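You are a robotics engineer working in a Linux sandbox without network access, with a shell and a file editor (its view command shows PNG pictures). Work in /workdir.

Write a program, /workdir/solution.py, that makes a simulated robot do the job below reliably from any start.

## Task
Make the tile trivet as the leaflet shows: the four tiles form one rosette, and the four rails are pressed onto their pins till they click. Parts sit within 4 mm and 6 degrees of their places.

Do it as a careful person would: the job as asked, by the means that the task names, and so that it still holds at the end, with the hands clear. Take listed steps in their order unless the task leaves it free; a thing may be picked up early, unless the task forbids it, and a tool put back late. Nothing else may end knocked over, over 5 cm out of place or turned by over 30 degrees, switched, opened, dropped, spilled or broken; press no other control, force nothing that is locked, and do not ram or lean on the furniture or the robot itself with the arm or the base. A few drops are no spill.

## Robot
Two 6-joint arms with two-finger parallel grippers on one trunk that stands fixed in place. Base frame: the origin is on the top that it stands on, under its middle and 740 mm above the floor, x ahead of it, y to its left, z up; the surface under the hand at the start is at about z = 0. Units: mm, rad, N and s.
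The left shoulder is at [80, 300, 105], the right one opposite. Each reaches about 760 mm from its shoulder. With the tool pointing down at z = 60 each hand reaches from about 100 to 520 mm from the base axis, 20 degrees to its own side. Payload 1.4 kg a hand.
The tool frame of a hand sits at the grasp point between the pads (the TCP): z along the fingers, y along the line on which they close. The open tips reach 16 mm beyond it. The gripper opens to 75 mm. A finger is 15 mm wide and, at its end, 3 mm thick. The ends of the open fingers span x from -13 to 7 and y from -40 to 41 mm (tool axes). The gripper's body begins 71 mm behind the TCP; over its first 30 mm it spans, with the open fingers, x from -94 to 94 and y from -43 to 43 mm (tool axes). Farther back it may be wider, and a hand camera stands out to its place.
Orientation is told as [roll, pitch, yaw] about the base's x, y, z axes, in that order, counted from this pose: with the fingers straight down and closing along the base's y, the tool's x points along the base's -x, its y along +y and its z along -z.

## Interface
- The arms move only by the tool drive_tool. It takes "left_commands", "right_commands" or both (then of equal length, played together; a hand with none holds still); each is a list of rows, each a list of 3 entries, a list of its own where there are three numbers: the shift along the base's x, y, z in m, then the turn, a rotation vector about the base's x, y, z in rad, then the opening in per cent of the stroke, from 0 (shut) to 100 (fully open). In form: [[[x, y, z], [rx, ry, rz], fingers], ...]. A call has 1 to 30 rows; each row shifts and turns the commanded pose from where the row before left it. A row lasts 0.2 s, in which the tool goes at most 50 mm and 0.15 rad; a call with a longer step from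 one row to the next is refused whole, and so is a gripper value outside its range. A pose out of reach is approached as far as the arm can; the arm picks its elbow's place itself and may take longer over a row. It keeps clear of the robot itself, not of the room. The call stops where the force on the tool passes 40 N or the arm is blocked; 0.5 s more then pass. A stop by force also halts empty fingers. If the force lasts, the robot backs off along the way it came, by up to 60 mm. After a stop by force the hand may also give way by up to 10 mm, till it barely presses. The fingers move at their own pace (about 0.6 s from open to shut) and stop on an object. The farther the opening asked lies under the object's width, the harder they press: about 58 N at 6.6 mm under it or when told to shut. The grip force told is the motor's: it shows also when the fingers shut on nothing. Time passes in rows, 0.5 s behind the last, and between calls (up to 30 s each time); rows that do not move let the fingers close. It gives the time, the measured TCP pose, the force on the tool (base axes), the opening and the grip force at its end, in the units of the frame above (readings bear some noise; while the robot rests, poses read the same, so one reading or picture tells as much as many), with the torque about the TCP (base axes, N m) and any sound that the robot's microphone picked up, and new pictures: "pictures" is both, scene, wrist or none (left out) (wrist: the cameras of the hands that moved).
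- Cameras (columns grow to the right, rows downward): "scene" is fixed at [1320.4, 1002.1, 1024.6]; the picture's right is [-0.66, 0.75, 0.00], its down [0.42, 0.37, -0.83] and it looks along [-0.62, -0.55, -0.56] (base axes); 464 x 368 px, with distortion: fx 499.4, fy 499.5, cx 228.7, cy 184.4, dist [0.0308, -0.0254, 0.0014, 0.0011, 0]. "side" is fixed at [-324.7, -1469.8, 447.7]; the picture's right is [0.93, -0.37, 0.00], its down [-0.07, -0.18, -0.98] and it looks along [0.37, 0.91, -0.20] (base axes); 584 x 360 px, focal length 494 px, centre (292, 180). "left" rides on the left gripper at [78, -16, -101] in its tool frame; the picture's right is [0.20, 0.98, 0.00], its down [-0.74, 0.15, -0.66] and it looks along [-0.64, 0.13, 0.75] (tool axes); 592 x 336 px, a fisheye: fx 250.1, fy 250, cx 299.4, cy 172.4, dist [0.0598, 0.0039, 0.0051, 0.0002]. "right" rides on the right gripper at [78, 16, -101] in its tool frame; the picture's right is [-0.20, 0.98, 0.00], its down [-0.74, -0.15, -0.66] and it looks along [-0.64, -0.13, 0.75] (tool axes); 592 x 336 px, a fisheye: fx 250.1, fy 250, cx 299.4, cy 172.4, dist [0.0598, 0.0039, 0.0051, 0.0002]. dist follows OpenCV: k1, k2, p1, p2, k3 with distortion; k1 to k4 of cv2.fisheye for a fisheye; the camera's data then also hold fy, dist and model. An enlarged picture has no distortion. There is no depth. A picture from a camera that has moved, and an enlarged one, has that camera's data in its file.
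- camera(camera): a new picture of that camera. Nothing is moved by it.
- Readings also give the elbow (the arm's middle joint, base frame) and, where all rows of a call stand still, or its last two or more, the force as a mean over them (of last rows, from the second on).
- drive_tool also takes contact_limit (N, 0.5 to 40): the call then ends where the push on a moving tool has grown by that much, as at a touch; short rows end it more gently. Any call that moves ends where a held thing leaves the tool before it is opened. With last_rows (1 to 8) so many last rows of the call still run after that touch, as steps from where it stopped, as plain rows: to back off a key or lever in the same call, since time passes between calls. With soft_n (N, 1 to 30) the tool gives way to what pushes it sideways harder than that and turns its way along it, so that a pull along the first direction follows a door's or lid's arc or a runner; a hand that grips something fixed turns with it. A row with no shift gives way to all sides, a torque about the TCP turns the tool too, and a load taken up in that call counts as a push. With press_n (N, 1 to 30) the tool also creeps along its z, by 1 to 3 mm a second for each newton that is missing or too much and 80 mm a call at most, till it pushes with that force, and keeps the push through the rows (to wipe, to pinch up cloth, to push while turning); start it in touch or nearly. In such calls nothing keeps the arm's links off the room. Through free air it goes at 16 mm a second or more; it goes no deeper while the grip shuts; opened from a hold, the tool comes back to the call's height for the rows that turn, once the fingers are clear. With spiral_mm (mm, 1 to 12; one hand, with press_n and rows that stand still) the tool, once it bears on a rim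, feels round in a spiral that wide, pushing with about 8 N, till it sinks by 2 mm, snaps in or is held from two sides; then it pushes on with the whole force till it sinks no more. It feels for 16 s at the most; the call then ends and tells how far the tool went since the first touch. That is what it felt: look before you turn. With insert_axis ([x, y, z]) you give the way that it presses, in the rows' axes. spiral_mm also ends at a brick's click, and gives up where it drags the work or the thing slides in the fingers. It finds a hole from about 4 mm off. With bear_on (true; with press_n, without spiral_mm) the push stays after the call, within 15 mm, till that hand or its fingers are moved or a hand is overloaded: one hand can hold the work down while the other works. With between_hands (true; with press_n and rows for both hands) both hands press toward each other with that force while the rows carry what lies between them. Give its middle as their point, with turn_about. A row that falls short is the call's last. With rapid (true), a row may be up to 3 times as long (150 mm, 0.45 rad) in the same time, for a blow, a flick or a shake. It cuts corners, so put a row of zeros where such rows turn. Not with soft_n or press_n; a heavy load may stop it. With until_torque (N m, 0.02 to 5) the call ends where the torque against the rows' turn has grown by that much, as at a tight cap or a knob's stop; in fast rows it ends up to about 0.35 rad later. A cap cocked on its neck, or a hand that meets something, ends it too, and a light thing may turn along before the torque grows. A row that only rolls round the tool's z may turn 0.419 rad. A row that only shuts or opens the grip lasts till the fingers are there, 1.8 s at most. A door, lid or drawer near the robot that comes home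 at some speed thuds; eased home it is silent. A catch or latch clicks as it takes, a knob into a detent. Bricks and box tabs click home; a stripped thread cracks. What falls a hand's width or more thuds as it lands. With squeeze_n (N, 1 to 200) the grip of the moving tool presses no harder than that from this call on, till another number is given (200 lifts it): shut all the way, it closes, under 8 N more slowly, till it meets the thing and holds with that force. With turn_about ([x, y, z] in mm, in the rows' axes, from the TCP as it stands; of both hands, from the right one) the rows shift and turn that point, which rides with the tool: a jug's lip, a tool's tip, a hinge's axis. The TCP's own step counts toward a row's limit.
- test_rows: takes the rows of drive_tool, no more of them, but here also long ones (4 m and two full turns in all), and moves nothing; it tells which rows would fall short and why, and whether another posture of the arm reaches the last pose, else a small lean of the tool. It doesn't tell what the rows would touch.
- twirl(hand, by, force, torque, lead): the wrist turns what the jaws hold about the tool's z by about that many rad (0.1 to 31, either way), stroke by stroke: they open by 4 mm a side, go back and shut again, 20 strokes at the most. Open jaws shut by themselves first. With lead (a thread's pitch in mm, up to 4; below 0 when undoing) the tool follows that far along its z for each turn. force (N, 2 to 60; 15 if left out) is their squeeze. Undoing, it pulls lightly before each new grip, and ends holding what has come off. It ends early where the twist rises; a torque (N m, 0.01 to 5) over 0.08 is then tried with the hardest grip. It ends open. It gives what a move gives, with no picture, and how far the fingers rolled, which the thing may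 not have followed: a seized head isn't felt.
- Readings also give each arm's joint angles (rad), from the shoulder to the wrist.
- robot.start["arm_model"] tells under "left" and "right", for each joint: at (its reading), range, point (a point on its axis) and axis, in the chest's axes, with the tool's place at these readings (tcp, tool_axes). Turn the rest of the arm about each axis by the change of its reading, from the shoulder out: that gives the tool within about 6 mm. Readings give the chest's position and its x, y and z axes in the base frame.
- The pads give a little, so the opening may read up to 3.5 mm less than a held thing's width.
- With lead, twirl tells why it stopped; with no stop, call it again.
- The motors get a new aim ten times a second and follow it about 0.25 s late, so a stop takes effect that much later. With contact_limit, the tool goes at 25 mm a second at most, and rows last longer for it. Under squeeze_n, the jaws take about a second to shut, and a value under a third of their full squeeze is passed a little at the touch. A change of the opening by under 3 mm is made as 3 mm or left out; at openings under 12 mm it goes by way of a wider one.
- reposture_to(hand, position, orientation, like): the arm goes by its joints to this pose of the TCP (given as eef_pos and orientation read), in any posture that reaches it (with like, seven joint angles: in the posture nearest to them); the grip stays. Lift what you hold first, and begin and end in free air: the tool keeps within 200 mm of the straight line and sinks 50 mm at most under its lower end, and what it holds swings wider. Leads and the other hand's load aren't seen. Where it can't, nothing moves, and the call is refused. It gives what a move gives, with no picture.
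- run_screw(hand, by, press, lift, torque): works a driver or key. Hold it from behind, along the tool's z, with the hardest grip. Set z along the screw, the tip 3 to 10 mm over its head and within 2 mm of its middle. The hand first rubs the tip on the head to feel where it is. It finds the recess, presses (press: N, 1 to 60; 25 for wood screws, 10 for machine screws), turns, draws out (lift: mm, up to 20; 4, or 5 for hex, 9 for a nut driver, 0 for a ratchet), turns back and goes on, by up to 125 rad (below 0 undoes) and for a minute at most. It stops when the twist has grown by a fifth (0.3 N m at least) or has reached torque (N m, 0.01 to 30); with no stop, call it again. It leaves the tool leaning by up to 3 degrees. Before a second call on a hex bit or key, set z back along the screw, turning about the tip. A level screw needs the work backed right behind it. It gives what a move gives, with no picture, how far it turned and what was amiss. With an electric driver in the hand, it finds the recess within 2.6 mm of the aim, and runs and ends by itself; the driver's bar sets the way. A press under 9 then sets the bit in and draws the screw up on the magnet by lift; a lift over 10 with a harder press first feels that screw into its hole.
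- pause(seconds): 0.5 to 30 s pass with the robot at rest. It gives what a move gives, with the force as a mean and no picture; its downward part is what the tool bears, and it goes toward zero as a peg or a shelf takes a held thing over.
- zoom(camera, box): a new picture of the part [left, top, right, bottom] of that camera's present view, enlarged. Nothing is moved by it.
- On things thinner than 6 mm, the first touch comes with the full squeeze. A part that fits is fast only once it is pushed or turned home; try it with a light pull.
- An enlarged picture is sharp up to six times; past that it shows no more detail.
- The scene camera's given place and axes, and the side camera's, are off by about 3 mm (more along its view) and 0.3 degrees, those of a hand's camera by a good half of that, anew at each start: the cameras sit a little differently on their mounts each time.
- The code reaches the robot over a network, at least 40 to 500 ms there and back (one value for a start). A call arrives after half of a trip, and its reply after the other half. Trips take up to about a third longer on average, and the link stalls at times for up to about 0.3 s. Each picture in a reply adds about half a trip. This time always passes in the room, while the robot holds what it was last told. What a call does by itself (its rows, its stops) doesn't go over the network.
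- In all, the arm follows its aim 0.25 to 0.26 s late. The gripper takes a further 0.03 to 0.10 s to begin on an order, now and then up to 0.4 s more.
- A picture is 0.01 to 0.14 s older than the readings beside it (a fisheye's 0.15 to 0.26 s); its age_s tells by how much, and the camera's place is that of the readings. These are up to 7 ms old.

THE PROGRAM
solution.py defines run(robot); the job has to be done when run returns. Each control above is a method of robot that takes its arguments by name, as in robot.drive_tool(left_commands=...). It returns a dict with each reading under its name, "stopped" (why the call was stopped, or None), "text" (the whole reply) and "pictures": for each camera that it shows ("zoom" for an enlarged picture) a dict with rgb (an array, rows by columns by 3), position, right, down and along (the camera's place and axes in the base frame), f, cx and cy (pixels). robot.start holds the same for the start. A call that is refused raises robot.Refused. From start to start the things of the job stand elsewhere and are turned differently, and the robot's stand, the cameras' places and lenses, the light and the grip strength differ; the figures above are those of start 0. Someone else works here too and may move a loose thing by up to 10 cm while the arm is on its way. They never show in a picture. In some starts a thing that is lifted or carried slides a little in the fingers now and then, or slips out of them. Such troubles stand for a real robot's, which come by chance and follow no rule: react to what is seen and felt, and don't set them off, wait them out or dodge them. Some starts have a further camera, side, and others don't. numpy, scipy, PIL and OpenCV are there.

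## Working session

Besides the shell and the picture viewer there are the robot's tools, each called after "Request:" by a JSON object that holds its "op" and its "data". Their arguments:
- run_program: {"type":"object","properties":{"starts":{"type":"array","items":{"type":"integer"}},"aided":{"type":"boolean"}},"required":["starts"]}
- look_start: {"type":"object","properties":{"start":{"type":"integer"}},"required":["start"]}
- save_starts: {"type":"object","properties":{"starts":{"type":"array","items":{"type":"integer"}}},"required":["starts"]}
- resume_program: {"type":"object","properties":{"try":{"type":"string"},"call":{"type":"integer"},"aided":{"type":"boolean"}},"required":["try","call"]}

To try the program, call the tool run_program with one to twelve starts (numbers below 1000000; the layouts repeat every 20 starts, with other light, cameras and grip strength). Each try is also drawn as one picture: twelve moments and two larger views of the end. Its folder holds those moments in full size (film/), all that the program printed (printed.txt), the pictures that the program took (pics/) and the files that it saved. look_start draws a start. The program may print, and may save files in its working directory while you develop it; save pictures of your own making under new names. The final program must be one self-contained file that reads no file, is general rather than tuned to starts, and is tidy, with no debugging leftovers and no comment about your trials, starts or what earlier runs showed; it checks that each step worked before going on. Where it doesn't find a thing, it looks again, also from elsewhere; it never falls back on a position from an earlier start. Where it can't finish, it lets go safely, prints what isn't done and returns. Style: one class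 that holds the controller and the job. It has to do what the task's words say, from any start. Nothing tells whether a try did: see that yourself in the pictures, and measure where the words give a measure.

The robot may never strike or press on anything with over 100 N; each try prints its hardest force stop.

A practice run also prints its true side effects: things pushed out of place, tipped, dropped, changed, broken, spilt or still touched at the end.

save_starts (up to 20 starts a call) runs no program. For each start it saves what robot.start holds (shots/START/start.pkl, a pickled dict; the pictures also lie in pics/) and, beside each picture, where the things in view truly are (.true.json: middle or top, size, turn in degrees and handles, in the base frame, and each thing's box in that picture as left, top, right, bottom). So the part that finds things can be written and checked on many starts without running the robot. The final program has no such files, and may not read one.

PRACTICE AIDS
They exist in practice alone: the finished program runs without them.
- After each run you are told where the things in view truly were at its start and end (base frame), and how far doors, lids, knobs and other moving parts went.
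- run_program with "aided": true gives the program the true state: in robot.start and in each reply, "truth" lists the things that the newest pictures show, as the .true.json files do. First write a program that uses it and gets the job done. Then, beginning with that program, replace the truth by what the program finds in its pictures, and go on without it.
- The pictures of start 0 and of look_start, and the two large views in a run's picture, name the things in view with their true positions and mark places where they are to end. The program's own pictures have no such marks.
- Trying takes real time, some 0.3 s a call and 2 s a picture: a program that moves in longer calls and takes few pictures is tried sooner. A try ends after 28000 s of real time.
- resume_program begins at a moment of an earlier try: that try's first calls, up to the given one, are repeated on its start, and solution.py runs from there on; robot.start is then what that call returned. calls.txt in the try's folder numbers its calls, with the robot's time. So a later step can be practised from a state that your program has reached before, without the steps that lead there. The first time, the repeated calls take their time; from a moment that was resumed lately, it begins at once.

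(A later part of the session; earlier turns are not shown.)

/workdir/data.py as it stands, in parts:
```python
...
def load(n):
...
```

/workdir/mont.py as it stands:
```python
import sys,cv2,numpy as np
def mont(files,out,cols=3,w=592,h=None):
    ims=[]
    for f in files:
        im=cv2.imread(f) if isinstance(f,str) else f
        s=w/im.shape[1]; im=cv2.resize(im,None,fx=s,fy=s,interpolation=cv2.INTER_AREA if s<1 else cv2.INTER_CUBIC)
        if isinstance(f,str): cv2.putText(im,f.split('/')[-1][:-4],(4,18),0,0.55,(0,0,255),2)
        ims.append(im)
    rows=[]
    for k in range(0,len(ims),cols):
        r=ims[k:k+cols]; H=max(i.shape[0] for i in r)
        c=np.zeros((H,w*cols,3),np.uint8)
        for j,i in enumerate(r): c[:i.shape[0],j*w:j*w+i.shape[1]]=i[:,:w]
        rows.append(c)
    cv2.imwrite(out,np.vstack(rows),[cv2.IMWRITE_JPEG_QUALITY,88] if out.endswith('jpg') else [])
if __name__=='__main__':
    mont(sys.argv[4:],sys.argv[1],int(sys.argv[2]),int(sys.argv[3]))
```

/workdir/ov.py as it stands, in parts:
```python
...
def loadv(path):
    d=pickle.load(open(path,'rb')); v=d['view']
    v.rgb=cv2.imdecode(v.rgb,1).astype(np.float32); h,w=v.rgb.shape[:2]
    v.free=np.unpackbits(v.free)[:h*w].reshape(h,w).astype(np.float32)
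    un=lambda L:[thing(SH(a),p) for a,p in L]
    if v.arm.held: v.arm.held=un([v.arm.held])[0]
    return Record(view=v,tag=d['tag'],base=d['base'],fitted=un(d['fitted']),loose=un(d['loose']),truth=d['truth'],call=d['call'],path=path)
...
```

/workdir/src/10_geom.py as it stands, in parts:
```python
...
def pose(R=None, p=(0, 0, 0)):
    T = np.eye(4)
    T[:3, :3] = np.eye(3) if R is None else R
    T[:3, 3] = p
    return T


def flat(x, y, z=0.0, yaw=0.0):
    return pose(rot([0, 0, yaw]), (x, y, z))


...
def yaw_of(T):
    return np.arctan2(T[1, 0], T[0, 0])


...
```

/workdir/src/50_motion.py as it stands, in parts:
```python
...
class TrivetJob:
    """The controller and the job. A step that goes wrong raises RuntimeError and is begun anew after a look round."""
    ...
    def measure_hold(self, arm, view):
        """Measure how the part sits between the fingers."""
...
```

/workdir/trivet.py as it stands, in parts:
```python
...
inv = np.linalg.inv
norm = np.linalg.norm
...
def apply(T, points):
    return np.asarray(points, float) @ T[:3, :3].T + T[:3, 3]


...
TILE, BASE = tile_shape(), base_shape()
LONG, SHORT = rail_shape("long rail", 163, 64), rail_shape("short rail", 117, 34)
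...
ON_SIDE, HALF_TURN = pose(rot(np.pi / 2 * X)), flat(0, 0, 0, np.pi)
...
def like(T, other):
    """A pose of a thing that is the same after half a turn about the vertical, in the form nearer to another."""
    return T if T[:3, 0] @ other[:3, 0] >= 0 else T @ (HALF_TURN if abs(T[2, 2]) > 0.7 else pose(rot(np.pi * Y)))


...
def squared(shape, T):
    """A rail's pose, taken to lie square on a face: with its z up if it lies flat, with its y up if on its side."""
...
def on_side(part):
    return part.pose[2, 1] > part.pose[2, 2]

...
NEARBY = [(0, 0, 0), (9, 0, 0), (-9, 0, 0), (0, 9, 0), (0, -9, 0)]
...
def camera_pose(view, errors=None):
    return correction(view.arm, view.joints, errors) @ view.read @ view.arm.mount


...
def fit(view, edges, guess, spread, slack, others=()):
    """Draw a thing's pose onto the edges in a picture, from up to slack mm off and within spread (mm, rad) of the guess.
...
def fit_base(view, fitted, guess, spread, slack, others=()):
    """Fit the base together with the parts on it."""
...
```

```bash
cd /workdir
sed -n '/^177/,/^397/p' runs/019_start51/log.txt | grep -v "survey\|!!" | cut -c1-175; python3 mont.py v/m1.jpg 3 592 runs/019_start51/o/0{51,65,92}.jpg
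```

```text
177/ 50 PLAN step 1 short rail [ 480.38 -145.35    8.74] right cost 8.3 lean 0 via [150.1   0.    6.5]
181/ 51 inspect [-2.19 -6.21 -0.61 -0.01  0.36 -4.12] 0.85/1.00
183/ 52 inspect [-1.74 -3.66 -0.16 -0.06  0.63 -3.01] 0.82/1.00
Setback: the fingers don't get down beside the short rail
218/ 64 PLAN step 1 short rail [ 482.84 -146.1     7.91] right cost 9.0 lean 8 via [150.1   0.    6.5]
221/ 65 inspect [-8.39 -7.74 -3.57 -0.03  1.68 -1.73] 0.74/1.00
224/ 66 inspect [ 6.15  3.85  1.46  0.01 -0.68  1.54] 0.84/1.00
226/ 67 inspect [ 0.52  2.    0.48 -0.    0.06 -1.39] 0.78/1.00
232/ 67 picked gap 12.2 hold [-0.   -0.08 -0.    0.    0.    0.1 ]
Setback: the right hand doesn't get where it is sent
298/ 91 PLAN step 1 short rail [ 478.8  -144.35    9.52] right cost 9.1 lean 8 via [150.1   0.    6.5]
301/ 92 inspect [ 0.27 -1.28 -0.08 -0.    0.35  0.5 ] 0.83/1.00
306/ 92 picked gap 12.2 hold [-1.02  0.22 -0.   -0.   -0.    0.17]
312/ 92 PLAN step 1 short rail [150.1   0.    6.5] left cost 0.5 lean 8 
317/ 93 inspect [ 0.24 -1.93  3.13  0.   -0.88  0.51] 0.85/1.00
322/ 93 picked gap 20.7 hold [-0.14  0.    1.06 -0.    0.01  0.  ]
324/ 94 watch dbase [-0.51  2.37  0.64  0.33] dhold [ 0.3   0.12  0.21  0.2   0.06 -0.12] off [ 0.21 -2.69 29.12] [ 1.03  0.17 -0.08] 0.93/0.79 0.92/0.48
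327/ 95 watch dbase [ 0.45 -0.28  0.49 -0.1 ] dhold [ 0.    0.03  0.    0.01 -0.03  0.02] off [-1.38 -0.57 12.43] [0.12 0.22 0.34] 0.89/0.79 0.94/0.44
329/ 96 watch dbase [ 0.2  -0.27  0.14  0.04] dhold [ 0.02 -0.01 -0.03  0.02 -0.01 -0.02] off [-0.13  0.25 14.49] [ 0.13  0.03 -0.08] 0.89/0.79 0.93/0.44
333/ 97 watch dbase [ 0.34 -0.33 -0.76 -0.1 ] dhold [ 0.09 -0.02  0.05  0.02 -2.11  0.03] off [ 0.43  0.87 10.92] [ 2.34 -0.13 -0.05] 0.90/0.79 0.93/0.44
337/ 98 watch dbase [-0.05 -0.69  0.71 -0.13] dhold [ 0.   -0.   -0.06  0.02  0.05 -0.01] off [ 0.85  1.77 19.66] [ 2.2  -0.15  0.04] 0.90/0.79 0.93/0.46
340/ 99 watch dbase [-0.66  0.99 -0.66  0.14] dhold [ 0.01 -0.01 -0.    0.04 -0.03 -0.04] off [ 1.06 -0.78 16.44] [ 0.39 -0.09 -0.06] 0.90/0.77 0.92/0.44
342/100 watch dbase [0.09 0.25 0.38 0.05] dhold [ 0.    0.02 -0.01 -0.03 -0.    0.03] off [-0.08 -0.15 15.45] [0.21 0.05 0.04] 0.89/0.79 0.91/0.44
346/101 watch dbase [ 0.18  0.07 -0.54  0.04] dhold [ 0.1  -0.05  0.02  0.03 -1.58  0.  ] off [ 0.86  1.28 11.51] [ 2.06 -0.57 -0.35] 0.88/0.77 0.92/0.45
350/102 watch dbase [ 0.09 -0.28  0.93 -0.03] dhold [-0.02  0.01 -0.05 -0.    0.09  0.01] off [-0.2   1.19 17.19] [ 1.39 -0.07 -0.26] 0.89/0.77 0.92/0.45
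353/103 watch dbase [-0.31  0.26  0.    0.02] dhold [ 0.06  0.02 -0.05  0.03 -0.14 -0.04] off [ 0.24 -0.58 14.61] [ 0.07  0.06 -0.01] 0.85/0.77 0.92/0.45
357/104 watch dbase [ 0.97 -0.82 -0.88 -0.11] dhold [ 0.1  -0.03  0.01 -0.04 -1.78  0.06] off [ 0.68  1.12 11.28] [ 2.21 -0.74  0.22] 0.87/0.77 0.92/0.44
361/105 watch dbase [-0.46 -0.03  0.85  0.05] dhold [-0.03 -0.   -0.01  0.02  0.11  0.  ] off [-0.07  0.23 17.18] [ 1.52 -0.06  0.22] 0.90/0.77 0.91/0.44
364/106 watch dbase [ 0.1  -0.25 -0.27 -0.14] dhold [ 0.07  0.01 -0.03  0.01 -0.18 -0.03] off [ 0.33 -0.67 16.22] [ 0.23 -0.    0.01] 0.87/0.77 0.93/0.44
368/107 watch dbase [-0.46  1.16 -0.42  0.2 ] dhold [-0.08  0.01  0.07  0.04  0.21  0.05] off [ 2.64  0.68 10.65] [ 0.07 -0.76 -0.01] 0.90/0.77 0.94/0.45
372/108 watch dbase [-0.02 -0.53  0.97 -0.03] dhold [ 0.04 -0.   -0.06 -0.01 -0.04 -0.02] off [ 2.17  1.13 17.41] [-0.06 -0.46 -0.1 ] 0.90/0.77 0.92/0.47
374/109 watch dbase [ 0.25 -0.29 -0.47 -0.11] dhold [ 0.05  0.01 -0.01 -0.   -0.14 -0.03] off [-0.06  0.35 15.84] [ 0.04  0.03 -0.11] 0.89/0.77 0.93/0.44
378/110 watch dbase [-0.22  0.58 -0.81  0.07] dhold [ 0.09 -0.01 -0.07 -0.02 -1.44  0.03] off [ 1.4   1.33 11.4 ] [ 1.95 -0.69 -0.07] 0.87/0.77 0.92/0.44
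382/111 watch dbase [-0.13 -0.29  0.89  0.07] dhold [ 0.    0.01 -0.04  0.02  0.03 -0.  ] off [ 0.33  0.23 18.27] [ 1.52 -0.13  0.06] 0.91/0.77 0.91/0.44
385/112 watch dbase [ 0.16 -0.44  0.24 -0.09] dhold [ 0.04  0.01 -0.06 -0.02 -0.06 -0.01] off [-0.56  0.28 14.57] [0.22 0.05 0.15] 0.88/0.77 0.92/0.47
389/113 watch dbase [ 0.03  0.54 -0.22  0.02] dhold [-0.04  0.02  0.04 -0.   -0.21  0.05] off [ 0.3  -0.07  3.52] [-0.1  -0.11  0.07] 0.84/0.77 0.91/0.46
397/113 PLAN step 2 tile [236.85 259.32  15.98] left cost 0.0 lean 0 
```

View /workdir/v/m1.jpg

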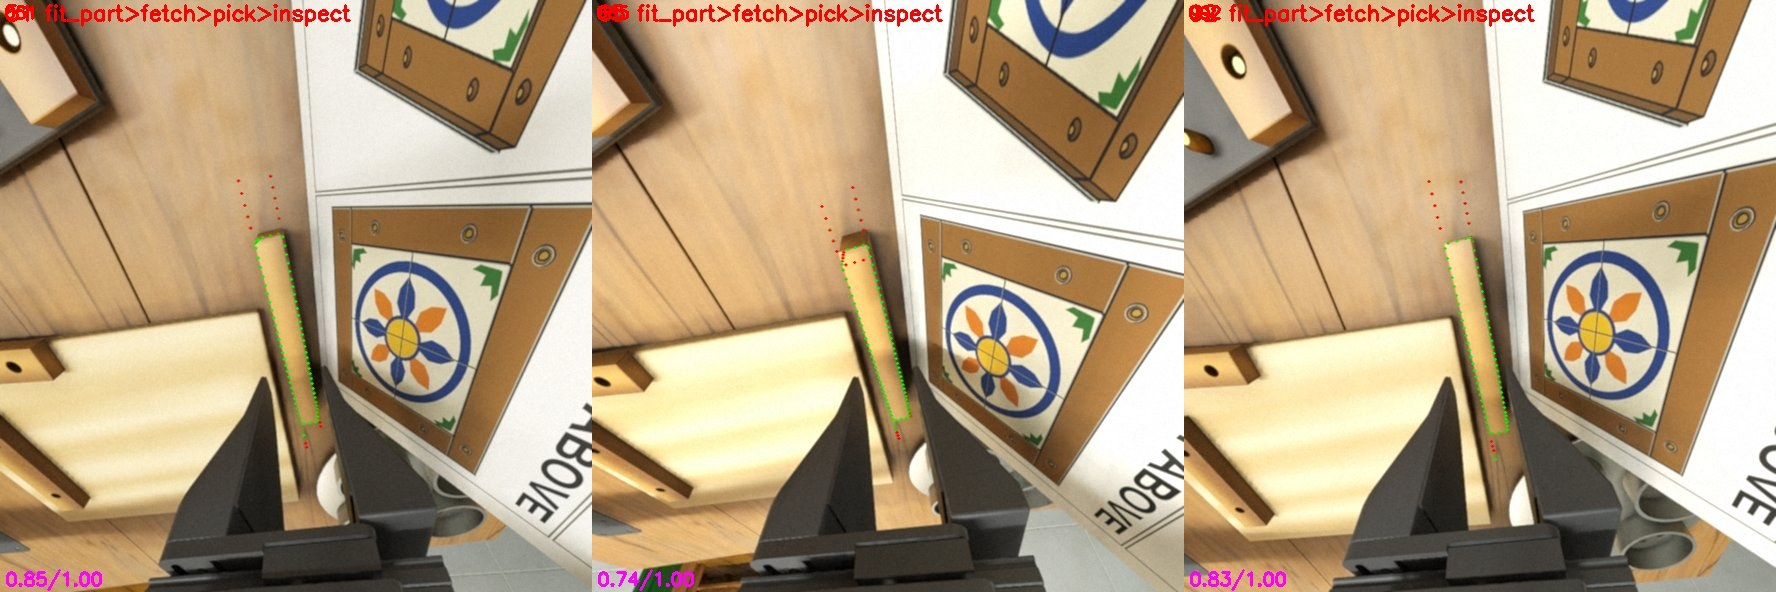

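```bash
cd /workdir && cat > t21.py <<'EOF'
from ov import *
from mont import mont
ims=[]
for f,tr in (('019_start51/o/051',(482,-144,11,94)),('019_start51/o/052',(482,-144,11,94)),('019_start51/o/065',(482,-144,11,94)),('019_start49/o/069',(189,-252,11,25))):
    d=loadv('runs/%s.pkl'%f); v=d.view
    p=[p for p in d.loose if on_side(p)][0]
    T=like(flat(*tr[:3],yaw_of(p.pose))@ON_SIDE,p.pose)
    print(f,'guess',p.pose[:3,3],np.degrees(yaw_of(p.pose)).round(1),'slope',np.degrees(p.pose[2,0]).round(1),'cam',camera_pose(v)[:3,3])
    for g,sp in ((p.pose,(6,6,4,.02,.08,.08)),(T,(6,6,4,.02,.08,.08)),(T,(6,1,6,.02,.08,.01)),(T,(20,20,20,.02,.08,.01))):
        r=max((fit(v,SHORT.lone,pose(p=s)@g,sp,8) for s in NEARBY),key=lambda f:f.score)
        print('   ',sp,r.pose[:3,3]-T[:3,3],'slope %.1f'%np.degrees(r.pose[2,0]),'score %.2f'%r.score)
        if sp[1]==1 or g is p.pose:
            im=cv2.cvtColor(v.rgb.astype(np.uint8),cv2.COLOR_RGB2BGR)[210:450,230:350]; im=cv2.resize(im,None,fx=3.5,fy=3.5,interpolation=cv2.INTER_CUBIC)
            for q,m in zip(r.pixels,r.met): cv2.circle(im,tuple(np.round((q-[230,210]+.5)*3.5-.5).astype(int)),2,(0,int(255*m),int(255*(1-m))),-1)
            ims.append(im)
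mont(ims[:2]+ims[-2:],'v/m1.jpg',4,420)
EOF
python3 t21.py
```

```text
019_start51/o/051 guess [ 480.38 -145.35    8.74] 93.9 slope 0.3 cam [491.6  -66.06 165.03]
    (6, 6, 4, 0.02, 0.08, 0.08) [-2.08 -3.56 -8.51] slope -3.9 score 0.84
    (6, 6, 4, 0.02, 0.08, 0.08) [-1.98 -3.38 -7.65] slope -3.0 score 0.79
    (6, 1, 6, 0.02, 0.08, 0.01) [-1.31 -0.69 -0.71] slope 0.2 score 0.73
    (20, 20, 20, 0.02, 0.08, 0.01) [-1.78 -3.07 -5.58] slope -0.1 score 0.76
019_start51/o/052 guess [ 479.92 -147.56    2.52] 94.3 slope -3.9 cam [490.46 -60.21 152.6 ]
    (6, 6, 4, 0.02, 0.08, 0.08) [ -2.1   -5.55 -12.02] slope -6.9 score 0.82
    (6, 6, 4, 0.02, 0.08, 0.08) [-1.29 -1.19 -3.7 ] slope -0.8 score 0.75
    (6, 1, 6, 0.02, 0.08, 0.01) [-0.98 -0.44 -0.83] slope 0.1 score 0.72
    (20, 20, 20, 0.02, 0.08, 0.01) [-1.27 -1.06 -3.57] slope -0.2 score 0.75
019_start51/o/065 guess [ 482.84 -146.1     7.91] 92.7 slope -0.2 cam [493.3  -46.44 149.87]
    (6, 6, 4, 0.02, 0.08, 0.08) [ -2.33 -10.67 -10.79] slope -1.9 score 0.74
    (6, 6, 4, 0.02, 0.08, 0.08) [ -2.19 -10.22  -9.63] slope -0.9 score 0.73
    (6, 1, 6, 0.02, 0.08, 0.01) [12.53 -2.35  0.04] slope -0.1 score 0.62
    (20, 20, 20, 0.02, 0.08, 0.01) [ -2.21 -10.27  -9.7 ] slope -0.1 score 0.73
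019_start49/o/069 guess [ 188.7  -253.37    9.45] 91.2 slope 0.2 cam [ 171.64 -330.88  162.61]
    (6, 6, 4, 0.02, 0.08, 0.08) [-0.17  0.93 -6.4 ] slope 6.3 score 0.87
    (6, 6, 4, 0.02, 0.08, 0.08) [-0.24  0.85 -5.85] slope 5.6 score 0.84
    (6, 1, 6, 0.02, 0.08, 0.01) [-1.1  -1.24  0.02] slope 0.1 score 0.77
    (20, 20, 20, 0.02, 0.08, 0.01) [-1.01 -1.07 -0.41] slope 0.1 score 0.83
```

View /workdir/v/m1.jpg

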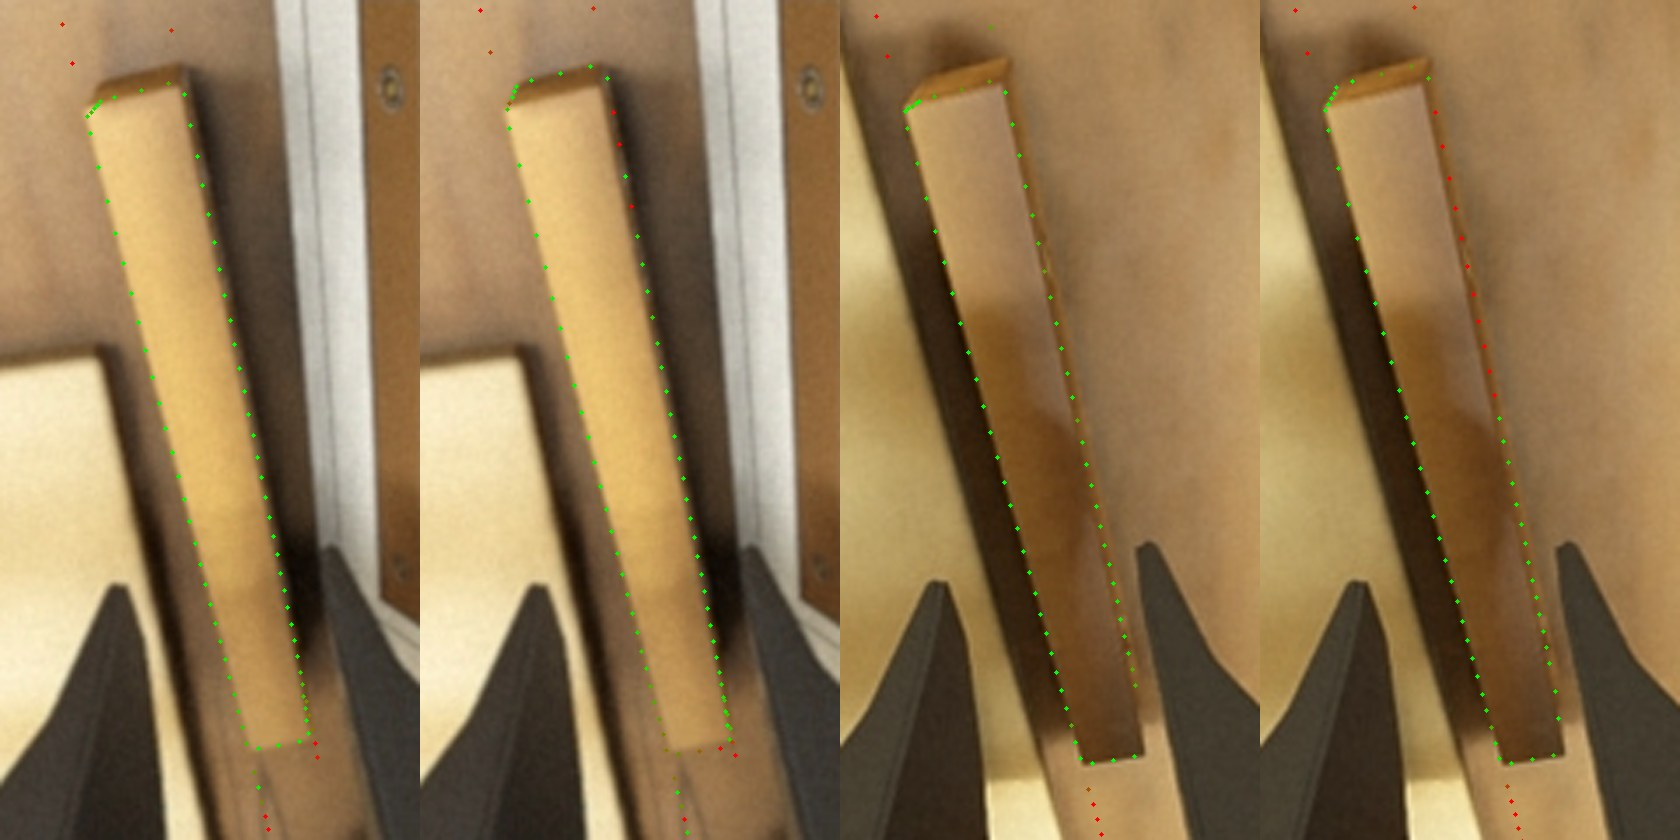

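```bash
cd /workdir && cat > t22.py <<'EOF'
from ov import *
import trivet
def mk(thr):
    def facing(edges, eye):
        rays = eye - edges[:, :3]; rays /= norm(rays, axis=1)[:, None]
        turned = np.sort([(edges[:, 9:12] * rays).sum(axis=1), (edges[:, 12:15] * rays).sum(axis=1)], axis=0)
        return edges[((turned[0] <= 0) & (turned[1] > 0)) | ((turned[0] > thr) & (edges[:, 18] == 0))]
    return facing
for f in sorted(glob.glob('runs/01[79]_start*/o/*.pkl')):
    d=pickle.load(open(f,'rb'))
    if 'inspect' not in d['tag']: continue
    d=loadv(f); v=d.view; tip=apply(camera_pose(v)@inv(v.arm.mount),(0,0,50))
    p=min(d.loose,key=lambda p:norm(p.pose[:2,3]-tip[:2]))
    if p.shape is TILE: continue
    tr=[t for t in d.truth if t['name']==p.shape.name and norm(t['centre'][:2]-p.pose[:2,3])<15]
    if not tr: continue
    s=''
    for thr in (.14,.07,.03,0):
        trivet.facing=mk(thr)
        g=pose(p=(0,0,tr[0]['centre'][2]-p.pose[2,3]-2))@squared(p.shape,flat(*p.pose[:3,3],yaw_of(p.pose))@(ON_SIDE if on_side(p) else np.eye(4))) if on_side(p) else p.pose
        r=max((fit(v,p.shape.lone,pose(p=sh)@g,(6,6,4,.02,.08,.08),8) for sh in NEARBY),key=lambda f:f.score)
        e=r.pose[:3,3]-tr[0]['centre']; s+=' | %4.1f %5.1f %4.1f %.2f'%(norm(e[:2]),e[2],np.degrees(r.pose[2,0]),r.score)
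    print(f[14:16],f[-7:-4],p.shape.name[0],'%3d'%tr[0]['tilt'],s)
EOF
python3 t22.py
```

```text
21 015 l   0  |  2.0  -0.3  0.6 0.81 |  2.0  -0.3  0.6 0.81 |  2.0  -0.3  0.6 0.81 |  2.1  -0.1  0.5 0.82
21 019 s   0  |  3.4   0.9  0.4 0.90 |  3.4   0.9  0.4 0.90 |  3.4   0.9  0.4 0.90 |  3.4   1.0  0.4 0.89
21 049 s   0  |  1.5   1.6 -0.6 0.86 |  1.5   1.6 -0.6 0.86 |  1.5   1.6 -0.6 0.86 |  1.5   1.6 -0.6 0.86
21 054 l   0  |  1.4  -1.5  0.1 0.84 |  1.4  -1.5  0.1 0.84 |  1.4  -1.5  0.1 0.84 |  1.4  -1.5  0.1 0.83
26 015 l   0  |  0.5  -1.0  0.1 0.85 |  0.5  -1.0  0.1 0.85 |  0.5  -1.0  0.1 0.86 |  0.5  -0.9  0.1 0.85
26 019 s   0  |  1.5  -0.5 -0.4 0.83 |  1.5  -0.5 -0.4 0.83 |  1.5  -0.5 -0.5 0.81 |  1.6  -0.3 -0.6 0.78
26 085 s   0  |  1.5  -1.0  0.4 0.87 |  1.5  -1.0  0.4 0.87 |  1.5  -1.0  0.4 0.87 |  1.5  -0.9  0.4 0.86
26 090 l   0  |  1.3  -2.1 -0.4 0.87 |  1.3  -2.1 -0.4 0.87 |  1.2  -1.9 -0.5 0.86 |  1.2  -1.9 -0.5 0.86
40 015 l   0  |  0.9  -1.1 -0.1 0.87 |  0.9  -1.1 -0.1 0.87 |  0.9  -1.1 -0.0 0.87 |  0.9  -1.0 -0.0 0.87
40 016 l   0  |  1.5   0.8 -0.8 0.87 |  1.5   0.8 -0.8 0.87 |  1.5   0.8 -0.8 0.87 |  1.5   0.9 -0.8 0.88
40 036 s   0  |  2.7   0.4  0.1 0.80 |  2.5   0.9 -0.2 0.80 |  2.4   1.1 -0.4 0.80 |  2.3   1.4 -0.5 0.79
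40 108 s   0  |  0.4   0.7 -0.2 0.86 |  0.4   0.7 -0.2 0.86 |  0.4   0.7 -0.2 0.86 |  0.4   0.7 -0.2 0.86
40 121 l   0  |  0.5   0.2 -0.0 0.83 |  0.5   0.2 -0.0 0.83 |  0.6   0.3 -0.1 0.81 |  0.6   0.3 -0.1 0.81
42 015 l   0  |  3.0  -0.9  0.4 0.86 |  3.0  -0.9  0.4 0.86 |  3.0  -0.9  0.4 0.86 |  2.9  -0.8  0.4 0.85
42 021 s   5  |  1.5  -3.1  7.0 0.82 |  0.8  -1.4  6.0 0.84 |  0.8  -1.4  6.0 0.84 |  1.0  -0.4  5.2 0.85
42 049 s   0  |  2.3  -0.9  0.1 0.87 |  2.3  -0.9  0.1 0.87 |  2.3  -0.9  0.1 0.87 |  2.4  -0.8  0.2 0.85
42 053 l   0  |  1.1  -1.2 -0.2 0.77 |  1.1  -1.2 -0.2 0.77 |  1.1  -1.1 -0.3 0.76 |  1.1  -1.0 -0.3 0.79
49 015 l   0  |  1.6  -2.9  0.6 0.71 |  1.6  -2.9  0.6 0.71 |  1.7  -2.9  0.6 0.71 |  1.7  -2.7  0.5 0.73
49 019 s   0  |  4.6   1.3 -1.2 0.75 |  4.2   0.6 -0.9 0.76 |  4.3   0.7 -1.0 0.76 |  4.3   0.7 -1.0 0.76
49 032 s   8  |  2.1  -2.3  8.2 0.88 |  1.5  -1.5  7.9 0.85 |  1.3  -1.1  7.6 0.79 |  1.3  -1.1  7.6 0.79
49 069 s  90  |  0.9  -6.4  6.3 0.87 |  1.2  -1.7  1.8 0.81 |  8.0  -2.5  3.6 0.62 |  8.0  -2.6  3.8 0.62
49 080 l   0  |  3.2  -2.4  0.4 0.80 |  3.2  -2.4  0.4 0.80 |  3.2  -2.4  0.4 0.79 |  3.2  -2.5  0.5 0.79
51 015 l   0  |  1.2  -1.5 -0.7 0.83 |  1.2  -1.5 -0.7 0.83 |  1.2  -1.5 -0.7 0.83 |  1.2  -1.4 -0.6 0.83
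51 045 l   0  |  1.9  -4.0 -1.6 0.87 |  1.5  -3.4 -1.4 0.80 |  1.4  -3.2 -1.2 0.79 |  1.3  -2.6 -0.8 0.81
51 051 s  90  |  4.1  -8.5 -3.9 0.84 |  4.2  -8.8 -4.3 0.82 |  1.7  -3.0 -0.1 0.72 | 12.1  -2.9 -1.8 0.68
51 052 s  90  |  2.2  -4.7 -1.4 0.78 |  1.8  -3.8 -0.9 0.75 |  1.5  -3.2 -0.5 0.69 | 12.4  -3.1 -1.8 0.67
51 065 s  90  | 10.8 -10.5 -1.6 0.73 | 10.4  -9.4 -0.7 0.69 | 12.8  -1.1 -0.7 0.65 |  8.6  -5.7  1.7 0.63
51 066 s  90  |  3.5  -3.1 -0.8 0.83 |  3.5  -3.1 -0.8 0.83 |  3.4  -2.7 -0.6 0.78 |  2.8  -1.6 -0.1 0.71
51 067 s  90  |  3.2  -3.8 -1.2 0.77 |  3.2  -3.8 -1.2 0.77 |  2.6  -2.3 -0.4 0.70 |  2.5  -2.3 -0.3 0.67
51 092 s  90  |  2.3  -2.8  0.2 0.83 |  2.3  -2.8  0.2 0.83 |  2.3  -3.5 -0.7 0.80 |  2.2  -3.3 -0.9 0.73
51 093 s   0  |  1.4   2.6  0.9 0.85 |  1.4   2.6  0.9 0.85 |  1.4   2.6  0.9 0.85 |  1.5   2.5  0.9 0.83
51 144 s   0  |  0.7   1.1 -0.1 0.82 |  0.8   1.2 -0.1 0.83 |  0.8   1.3 -0.2 0.82 |  0.8   1.3 -0.3 0.79
51 148 l   0  |  1.1   0.4  0.2 0.89 |  1.1   0.4  0.2 0.89 |  1.1   0.4  0.2 0.89 |  1.1   0.5  0.3 0.88
```

```bash
cd /workdir && cat > hangs.py <<'EOF'
import pickle,glob,re,sys,os
for r in sorted(sum((glob.glob('runs/%s_start*'%a) for a in sys.argv[1:]),[])):
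    L={}
    step=None
    for l in open(r+'/log.txt'):
        m=re.match(r'\s*\d+/\s*(\d+) (watch|PLAN step (\d))',l)
        if m and m[3]: step=m[3]
        elif m: L[int(m[1])]=(step,re.sub(r'\s+',' ',l[l.index('off')+3:]).strip())
    for n,(step,l) in L.items():
        d=pickle.load(open(r+'/o/%03d.pkl'%n,'rb'))
        if d['tag'].endswith('hang_rail>watch'): print(r[5:].replace('start',''),step,d['view'].arm.hand[0],'%3d'%n,L[n-1][1].split(']')[0]+']','->',l)
EOF
python3 hangs.py 017 019
```

```text
017_21 0 r  18 [ 0.65 -0.02 14.1 ] -> [ 0.05 -0.22 1.56] [ 0.39 -0.25 0.05] 0.90/0.70 0.87/0.38
017_21 1 r  22 [ 0.32 0.3 13.71] -> [0.52 0.19 1.87] [ 0.64 0.03 -0.02] 0.86/0.76 0.89/0.57
017_21 6 r  53 [ 0.55 -0.69 12.9 ] -> [-0.51 0.65 4.94] [ 0.33 -0.17 -0. ] 0.84/0.79 0.78/0.62
017_21 7 r  59 [ 0.33 -0.27 13.54] -> [-0.74 0.59 5.79] [-0.19 -0.22 -0.06] 0.90/0.74 0.75/0.57
017_26 0 r  18 [-0.83 -0.11 14.48] -> [-0.28 -0.5 5.67] [-0.02 -0.05 0.02] 0.90/0.68 0.81/0.46
017_26 1 r  24 [ 0.16 0.48 14.8 ] -> [0.08 0.01 3.36] [-0.97 0.38 0.26] 0.84/0.79 0.89/0.43
017_26 6 r  89 [-0.08 0.05 12.89] -> [0.3 0.49 4.14] [ 0.29 -0.23 0.3 ] 0.90/0.79 0.79/0.59
017_26 7 r  96 [ 0.45 -0.7 14.32] -> [0.01 0.51 3.61] [0.21 0.97 0.43] 0.78/0.68 0.71/0.57
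019_40 0 l  20 [-0.19 0.17 14.53] -> [ 2.19 1.18 11.18] [ 0.37 -0.05 0. ] 0.90/0.69 0.83/0.51
019_40 0 l  25 [-0.21 -0.05 16.02] -> [-0.02 1.85 10.71] [ 0.58 -0.27 0.14] 0.93/0.69 0.65/0.54
019_40 0 l  28 [-0.31 0.67 13.66] -> [-0.2 2.26 10. ] [ 0.75 -0.13 0.1 ] 0.94/0.69 0.66/0.52
019_40 0 l  31 [-0.54 -0.47 15.31] -> [0.41 2.28 9.71] [1.03 0.01 0.03] 0.95/0.69 0.66/0.52
019_40 0 l  35 [-0.26 -0.01 14.66] -> [-0.35 -0.38 3.19] [-0.01 0.1 -0.07] 0.94/0.69 0.67/0.49
019_40 1 l  41 [-0.1 0.4 14.88] -> [ 0.74 0.92 10.8 ] [ 2.11 -0.14 -0.18] 0.92/0.78 0.87/0.46
019_40 1 l  46 [-0.39 0.08 13.61] -> [-0.57 2.02 0.58] [ 3.06 -0.46 -0.26] 0.81/0.76 0.88/0.46
019_40 1 l  52 [ 0.38 0.07 15.75] -> [0.81 0.13 8.2 ] [ 0.76 -0.18 -0.09] 0.84/0.76 0.89/0.48
019_40 1 l  55 [ 0.75 0.28 15.38] -> [ 0.16 -0.05 8.25] [ 0.71 -0.21 0.01] 0.83/0.76 0.89/0.47
019_40 1 l  58 [ 0.22 0.26 15.81] -> [0.29 2.11 4.26] [ 1.11 -0.28 -0.06] 0.83/0.76 0.89/0.47
019_40 1 l  64 [-0.34 -0.36 15.11] -> [0.42 1.97 5.5 ] [ 1.31 -0.15 -0.16] 0.85/0.76 0.88/0.47
019_40 6 r 116 [ 0.26 1.09 15.43] -> [ 0.52 0.78 11.38] [2.12 0.44 0.02] 0.94/0.74 0.91/0.58
019_40 6 r 120 [-0.02 0.29 14.18] -> [ 0.34 -0.2 1.81] [-0.07 -0.05 -0.13] 0.91/0.74 0.91/0.57
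019_40 7 r 126 [-0.06 -0.02 14.87] -> [-0.12 0.1 5.98] [0.35 0.21 0.09] 0.86/0.67 0.83/0.55
019_42 0 l  20 [-0.17 -0.8 13.98] -> [0.06 0.17 4.39] [ 0.28 0.06 -0.27] 0.92/0.80 0.92/0.35
019_42 1 l  24 [ 0.13 0.57 14.29] -> [ 0.3 -0.54 3.78] [ 0.39 0.03 -0.05] 0.90/0.80 0.94/0.44
019_42 6 l  52 [ 0.38 0.4 13.91] -> [0.4 0.63 3.19] [-0.5 -0.03 0.1 ] 0.87/0.81 0.87/0.52
019_42 7 r  57 [-0.03 0.52 14.3 ] -> [0.54 0.61 5.82] [-0.1 -0.07 0.1 ] 0.87/0.73 0.92/0.59
019_49 0 r  18 [-0.29 -0.71 15.35] -> [ 0.4 -0.03 4.32] [-0.05 -0.24 0.03] 0.80/0.65 0.91/0.42
019_49 1 l  36 [ 0.16 0.97 14.47] -> [-0.24 2.7 8.19] [ 4.29 -0.33 -0.35] 0.81/0.75 0.92/0.46
019_49 1 l  40 [-0.28 0.33 14.08] -> [0.64 1.36 6.9 ] [ 0.16 -0.28 0.09] 0.82/0.75 0.94/0.47
019_49 6 l  74 [-0.15 0.5 14.12] -> [-0.1 -0.99 8.61] [ 0.87 -0.19 -0.01] 0.81/0.74 0.90/0.67
019_49 6 l  78 [ 0.2 -0.52 16.42] -> [-0.64 1.5 2.55] [ 0.04 -0.12 0.17] 0.77/0.74 0.92/0.65
019_49 7 r  83 [ 0.32 -0.49 13.77] -> [0.24 0.11 3.7 ] [ 0.04 -0.01 0.17] 0.74/0.66 0.89/0.53
019_51 0 r  18 [ 0.33 -0.23 13.53] -> [-0.05 0.37 4.6 ] [ 0.26 -0.14 -0.09] 0.94/0.72 0.86/0.47
019_51 0 l  50 [-0.27 0.42 15.61] -> [-0.55 0.21 4.14] [-0.09 -0.2 -0.11] 0.81/0.69 0.80/0.35
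019_51 1 l  97 [-0.13 0.25 14.49] -> [ 0.43 0.87 10.92] [ 2.34 -0.13 -0.05] 0.90/0.79 0.93/0.44
019_51 1 l 101 [-0.08 -0.15 15.45] -> [ 0.86 1.28 11.51] [ 2.06 -0.57 -0.35] 0.88/0.77 0.92/0.45
019_51 1 l 104 [ 0.24 -0.58 14.61] -> [ 0.68 1.12 11.28] [ 2.21 -0.74 0.22] 0.87/0.77 0.92/0.44
019_51 1 l 107 [ 0.33 -0.67 16.22] -> [ 2.64 0.68 10.65] [ 0.07 -0.76 -0.01] 0.90/0.77 0.94/0.45
019_51 1 l 110 [-0.06 0.35 15.84] -> [ 1.4 1.33 11.4 ] [ 1.95 -0.69 -0.07] 0.87/0.77 0.92/0.44
019_51 1 l 113 [-0.56 0.28 14.57] -> [ 0.3 -0.07 3.52] [-0.1 -0.11 0.07] 0.84/0.77 0.91/0.46
019_51 6 r 147 [ 0.29 -0.13 14.29] -> [ 0.06 -0.26 6.09] [ 0.28 -0.34 0.13] 0.91/0.79 0.88/0.56
019_51 7 r 152 [-0.61 0.04 15.05] -> [0.38 0.22 5.29] [-0.14 -0.2 -0.23] 0.86/0.71 0.86/0.54
```

```bash
cd /workdir && sed -n '2,/step 2/p' runs/019_start40/log.txt | grep watch | cut -c1-175 | sed 's/  */ /g' | sed -n '1,14p;22,32p'; python3 mont.py v/m1.jpg 3 592 runs/019_start40/o/0{19,20,25,45,46,58}.jpg
```

```text
 56/ 17 watch dbase [0.1 1. 1.94 0.24] dhold [-0.69 0.02 1.31 0.12 -0.99 -0.08] off [-2.17 0.39 26.56] [ 0.11 -0.12 -0.69] 0.93/0.68 0.71/0.58
 59/ 18 watch dbase [ 2.91 0.05 -1.17 -0.04] dhold [ 0.03 -0.07 -0.09 -0.25 0.11 -0.03] off [-2.62 0.19 14.69] [-0.12 0.16 0.24] 0.88/0.68 0.66/0.54
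 62/ 19 watch dbase [-0.65 -1. 0.09 -0.4 ] dhold [ 0.09 0.05 0.24 -0.05 -0.17 0.05] off [-0.19 0.17 14.53] [ 0. -0.42 0.47] 0.91/0.68 0.63/0.54
 66/ 20 watch dbase [-1.76 -0.87 -1.4 0.12] dhold [-0.15 -0.03 -0.2 -0.02 0.51 -0.05] off [ 2.19 1.18 11.18] [ 0.37 -0.05 0. ] 0.90/0.69 0.83/0.51
 70/ 21 watch dbase [0.01 0.65 0.81 0.12] dhold [0.01 0. 0.02 0.12 0. 0.05] off [ 2.42 1.32 19.36] [ 0.24 0.06 -0.23] 0.95/0.69 0.81/0.52
 73/ 22 watch dbase [-1.62 0.22 -0.73 0.13] dhold [ 0.08 0.07 0.25 0.05 -0.18 0.05] off [ 1.83 -0.48 16.73] [ 0.5 -0.09 -0.31] 0.94/0.69 0.80/0.51
 76/ 23 watch dbase [1.43 0.86 1.18 0.06] dhold [ 0.07 0. 0.12 -0.03 -0.05 0.04] off [-0.39 -1.3 15.61] [-0.13 -0.26 -0.15] 0.93/0.69 0.66/0.54
 78/ 24 watch dbase [ 0.26 -0.42 -0.33 -0.08] dhold [ 0.01 0.01 -0.02 -0.07 -0. -0.01] off [-0.21 -0.05 16.02] [-0. -0.33 -0.03] 0.93/0.69 0.65/0.54
 82/ 25 watch dbase [ 0.64 -0.06 -0.44 -0.17] dhold [-0.04 -0.01 0.01 0.09 0.14 -0.05] off [-0.02 1.85 10.71] [ 0.58 -0.27 0.14] 0.93/0.69 0.65/0.54
 86/ 26 watch dbase [-0.54 1.41 0.57 0.11] dhold [0.05 0.03 0.04 0.06 0.01 0.06] off [-0.23 0.96 18.51] [ 0.33 -0.01 0.2 ] 0.95/0.69 0.66/0.54
 89/ 27 watch dbase [-0.38 -0.81 0.75 0.06] dhold [-0.03 -0.05 -0.11 -0.23 0.08 -0.06] off [-0.31 0.67 13.66] [-0.21 0.09 0.09] 0.90/0.69 0.66/0.54
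 93/ 28 watch dbase [ 0.68 -0.27 -0.35 -0.08] dhold [-0.03 0.01 0.07 0.17 -0.05 0.01] off [-0.2 2.26 10. ] [ 0.75 -0.13 0.1 ] 0.94/0.69 0.66/0.52
 96/ 29 watch dbase [-0.34 -0.12 0.11 0.06] dhold [ 0.04 0.05 -0.04 0.02 0.05 0. ] off [-0.48 1.68 18.06] [ 0.48 -0.05 0.11] 0.96/0.69 0.69/0.55
 99/ 30 watch dbase [ 0.3 -0.29 -0.37 -0. ] dhold [ 0.01 -0.04 0.07 -0.13 -0.04 0.07] off [-0.54 -0.47 15.31] [-0.3 0.06 0.09] 0.93/0.69 0.66/0.54
143/ 39 watch dbase [ 0.99 -0.39 0.28 -0.05] dhold [-0.03 -0.02 0.04 -0. 0.05 0.01] off [-1.19 0.41 14.25] [-0.28 -0.05 -0.02] 0.92/0.78 0.87/0.47
145/ 40 watch dbase [-0.1 -0.13 -0.18 -0.11] dhold [-0.02 0.01 0.05 -0.02 -0. 0.01] off [-0.1 0.4 14.88] [-0.08 0.04 -0.01] 0.91/0.78 0.87/0.47
149/ 41 watch dbase [ 0.19 0.4 -0.75 -0.01] dhold [ 0.12 0.05 -0.18 0.07 -1.28 -0.17] off [ 0.74 0.92 10.8 ] [ 2.11 -0.14 -0.18] 0.92/0.78 0.87/0.46
152/ 42 watch dbase [-0.76 -0.21 0.94 0.11] dhold [-0.07 -0.04 0.05 -0.06 0.11 -0.01] off [ 1.16 1.16 17.01] [ 1.86 -0.22 -0.19] 0.94/0.78 0.87/0.47
155/ 43 watch dbase [-0.68 0.58 -0.16 0.1 ] dhold [ 0.04 0.03 0.04 0.04 -0.21 -0.01] off [ 1.84 0.12 14.69] [ 0.27 0.1 -0.31] 0.90/0.78 0.89/0.47
158/ 44 watch dbase [-0.63 0.08 0.05 0.17] dhold [-0.04 -0.01 0.01 0.01 0.11 -0.01] off [ 1.02 0.18 14.66] [-0.21 0.17 -0.08] 0.94/0.78 0.89/0.47
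161/ 45 watch dbase [-0.22 -0.11 -0.1 -0.16] dhold [ 0.07 0.03 -0.07 0.01 -0.1 -0.01] off [-0.39 0.08 13.61] [-0.13 0.18 0.07] 0.91/0.78 0.88/0.46
165/ 46 watch dbase [0.43 0.43 0.05 0.13] dhold [ 1.87 0.36 -2.66 -0.21 -2.43 -0.34] off [-0.57 2.02 0.58] [ 3.06 -0.46 -0.26] 0.81/0.76 0.88/0.46
168/ 47 watch dbase [-0.19 -1.08 0.51 0. ] dhold [ 0.54 0.09 -1. -0.18 -0.07 0.04] off [-0.97 2.23 9.25] [ 3.13 -0.76 -0.18] 0.85/0.76 0.88/0.47
171/ 48 watch dbase [ 1.18 -0.52 -0.43 -0.16] dhold [ 0.19 0.01 -0.24 -0.03 -0.52 -0.08] off [-1.12 1.06 16.97] [0.57 0.08 0.2 ] 0.85/0.76 0.92/0.49
174/ 49 watch dbase [ 0.26 -0.64 -0.01 -0.14] dhold [-0.15 0.02 0.08 -0.04 0.57 0.08] off [-0.47 0.72 15.57] [-0.54 0.09 0.3 ] 0.83/0.76 0.91/0.48
```

View /workdir/v/m1.jpg

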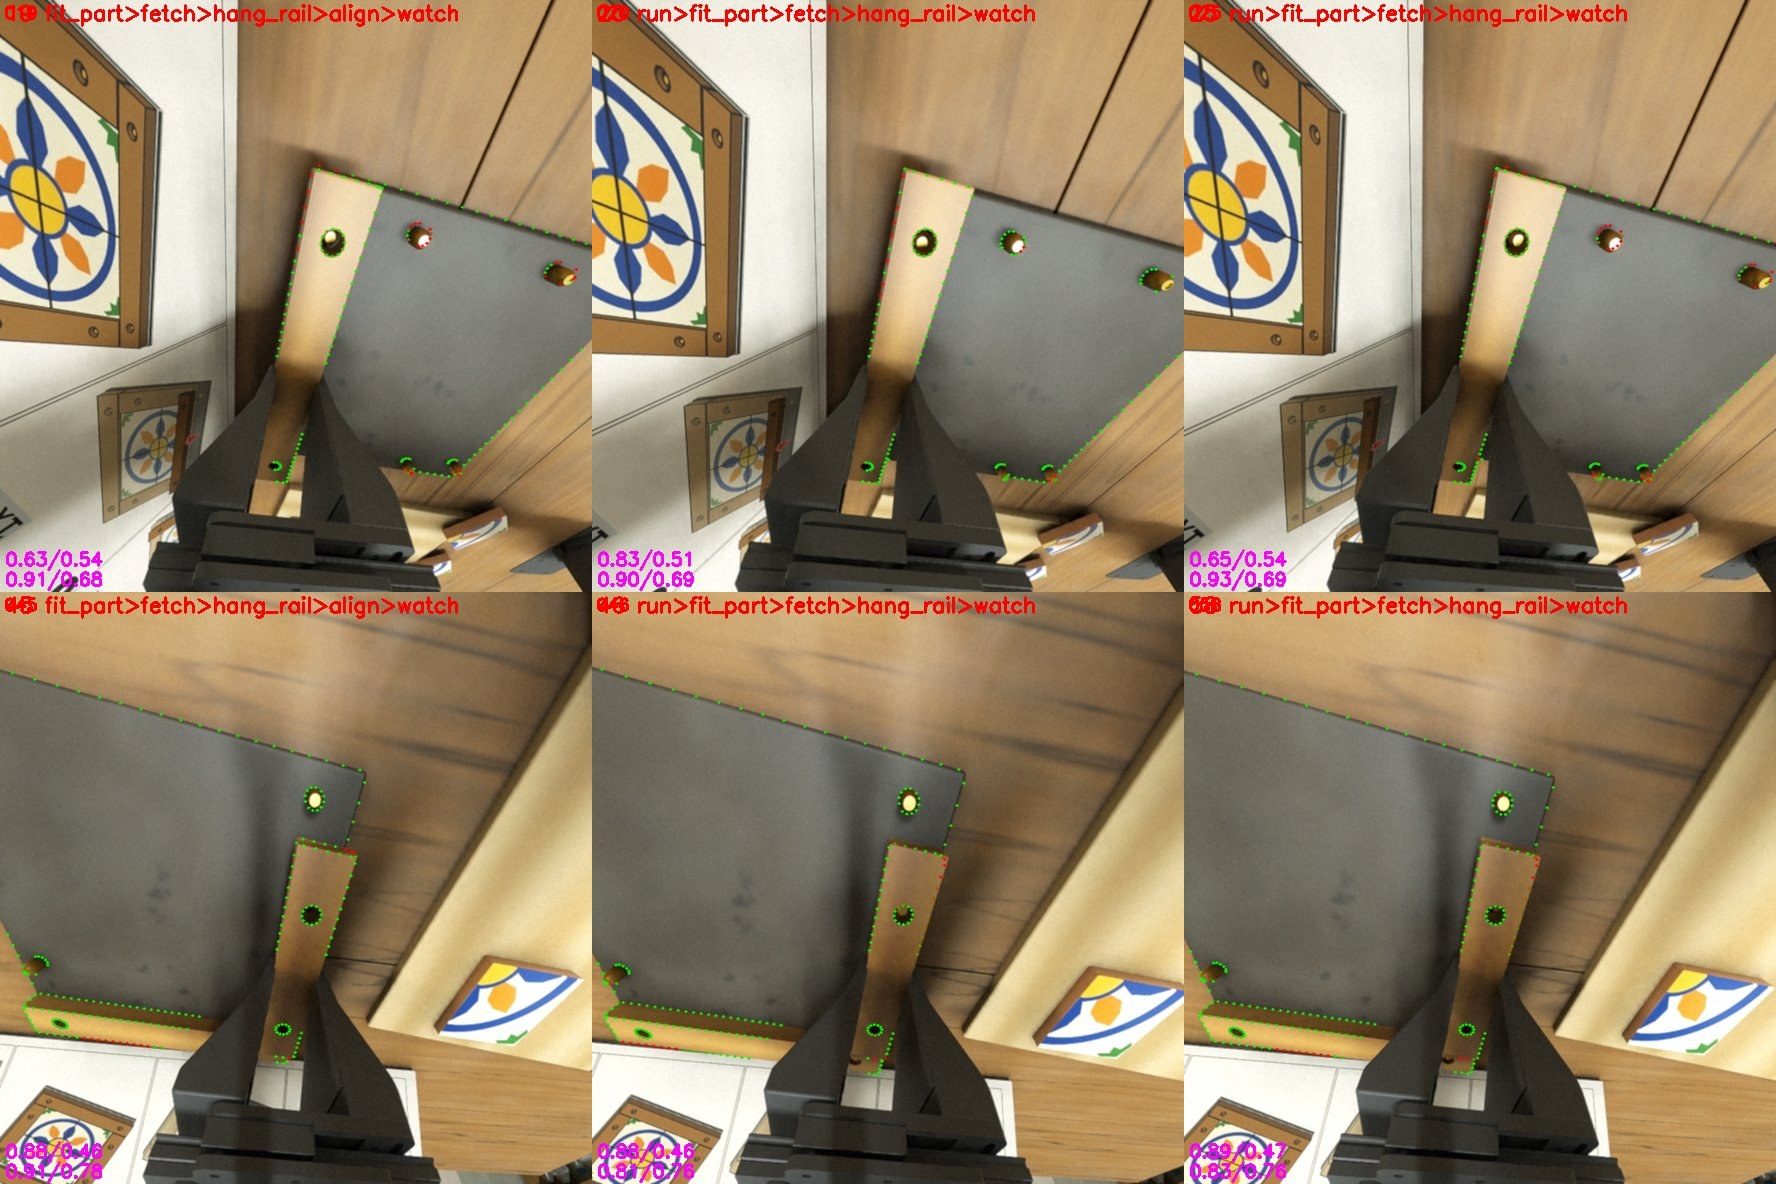

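```bash
cd /workdir
cat >> ov.py <<'EOF'
def crop(v,fits,box,k):
    x0,y0,x1,y1=box
    im=cv2.resize(cv2.cvtColor(v.rgb.astype(np.uint8),cv2.COLOR_RGB2BGR)[y0:y1,x0:x1],None,fx=k,fy=k,interpolation=cv2.INTER_CUBIC)
    for r in fits:
        for q,m in zip(r.pixels,r.met): cv2.circle(im,tuple(np.round((q-[x0,y0]+.5)*k-.5).astype(int)),2,(0,int(255*m),int(255*(1-m))),-1)
    return im
def holdfit(v):
    j=TrivetJob.__new__(TrivetJob); a=v.arm; old=a.held.pose; h=j.measure_hold(a,v); a.held.pose=old
    return h
EOF
cat > t23.py <<'EOF'
from ov import *
from mont import mont
ims=[]
for n in (19,20):
    d=loadv('runs/019_start40/o/%03d.pkl'%n); v=d.view; h=holdfit(v)
    r=fit_base(v,d.fitted,d.base,(6,6,4,.02,.02,.04),8,[h]); print(r.score,apply(inv(r.pose),camera_pose(v)[:3,3]))
    ims.append(crop(v,[r],(370,170,592,310),3.5))
for n in (45,46):
    d=loadv('runs/019_start40/o/%03d.pkl'%n); v=d.view; h=holdfit(v)
    r=fit(v,h.shape.edges,h.pose,(.1,.1,.1,.001,.001,.001),2); print(r.score)
    ims.append(np.hstack([crop(v,[r],(270,235,381,375),3.5),crop(v,[r],(235,370,346,510),3.5)]))
mont(ims,'v/m1.jpg',2,777)
EOF
python3 t23.py
```

```text
0.6182117094560433 [ 80.74  87.36 142.63]
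0.8226432290775003 [ 83.15  87.01 139.83]
0.9179370378371813
0.814182307506111
```

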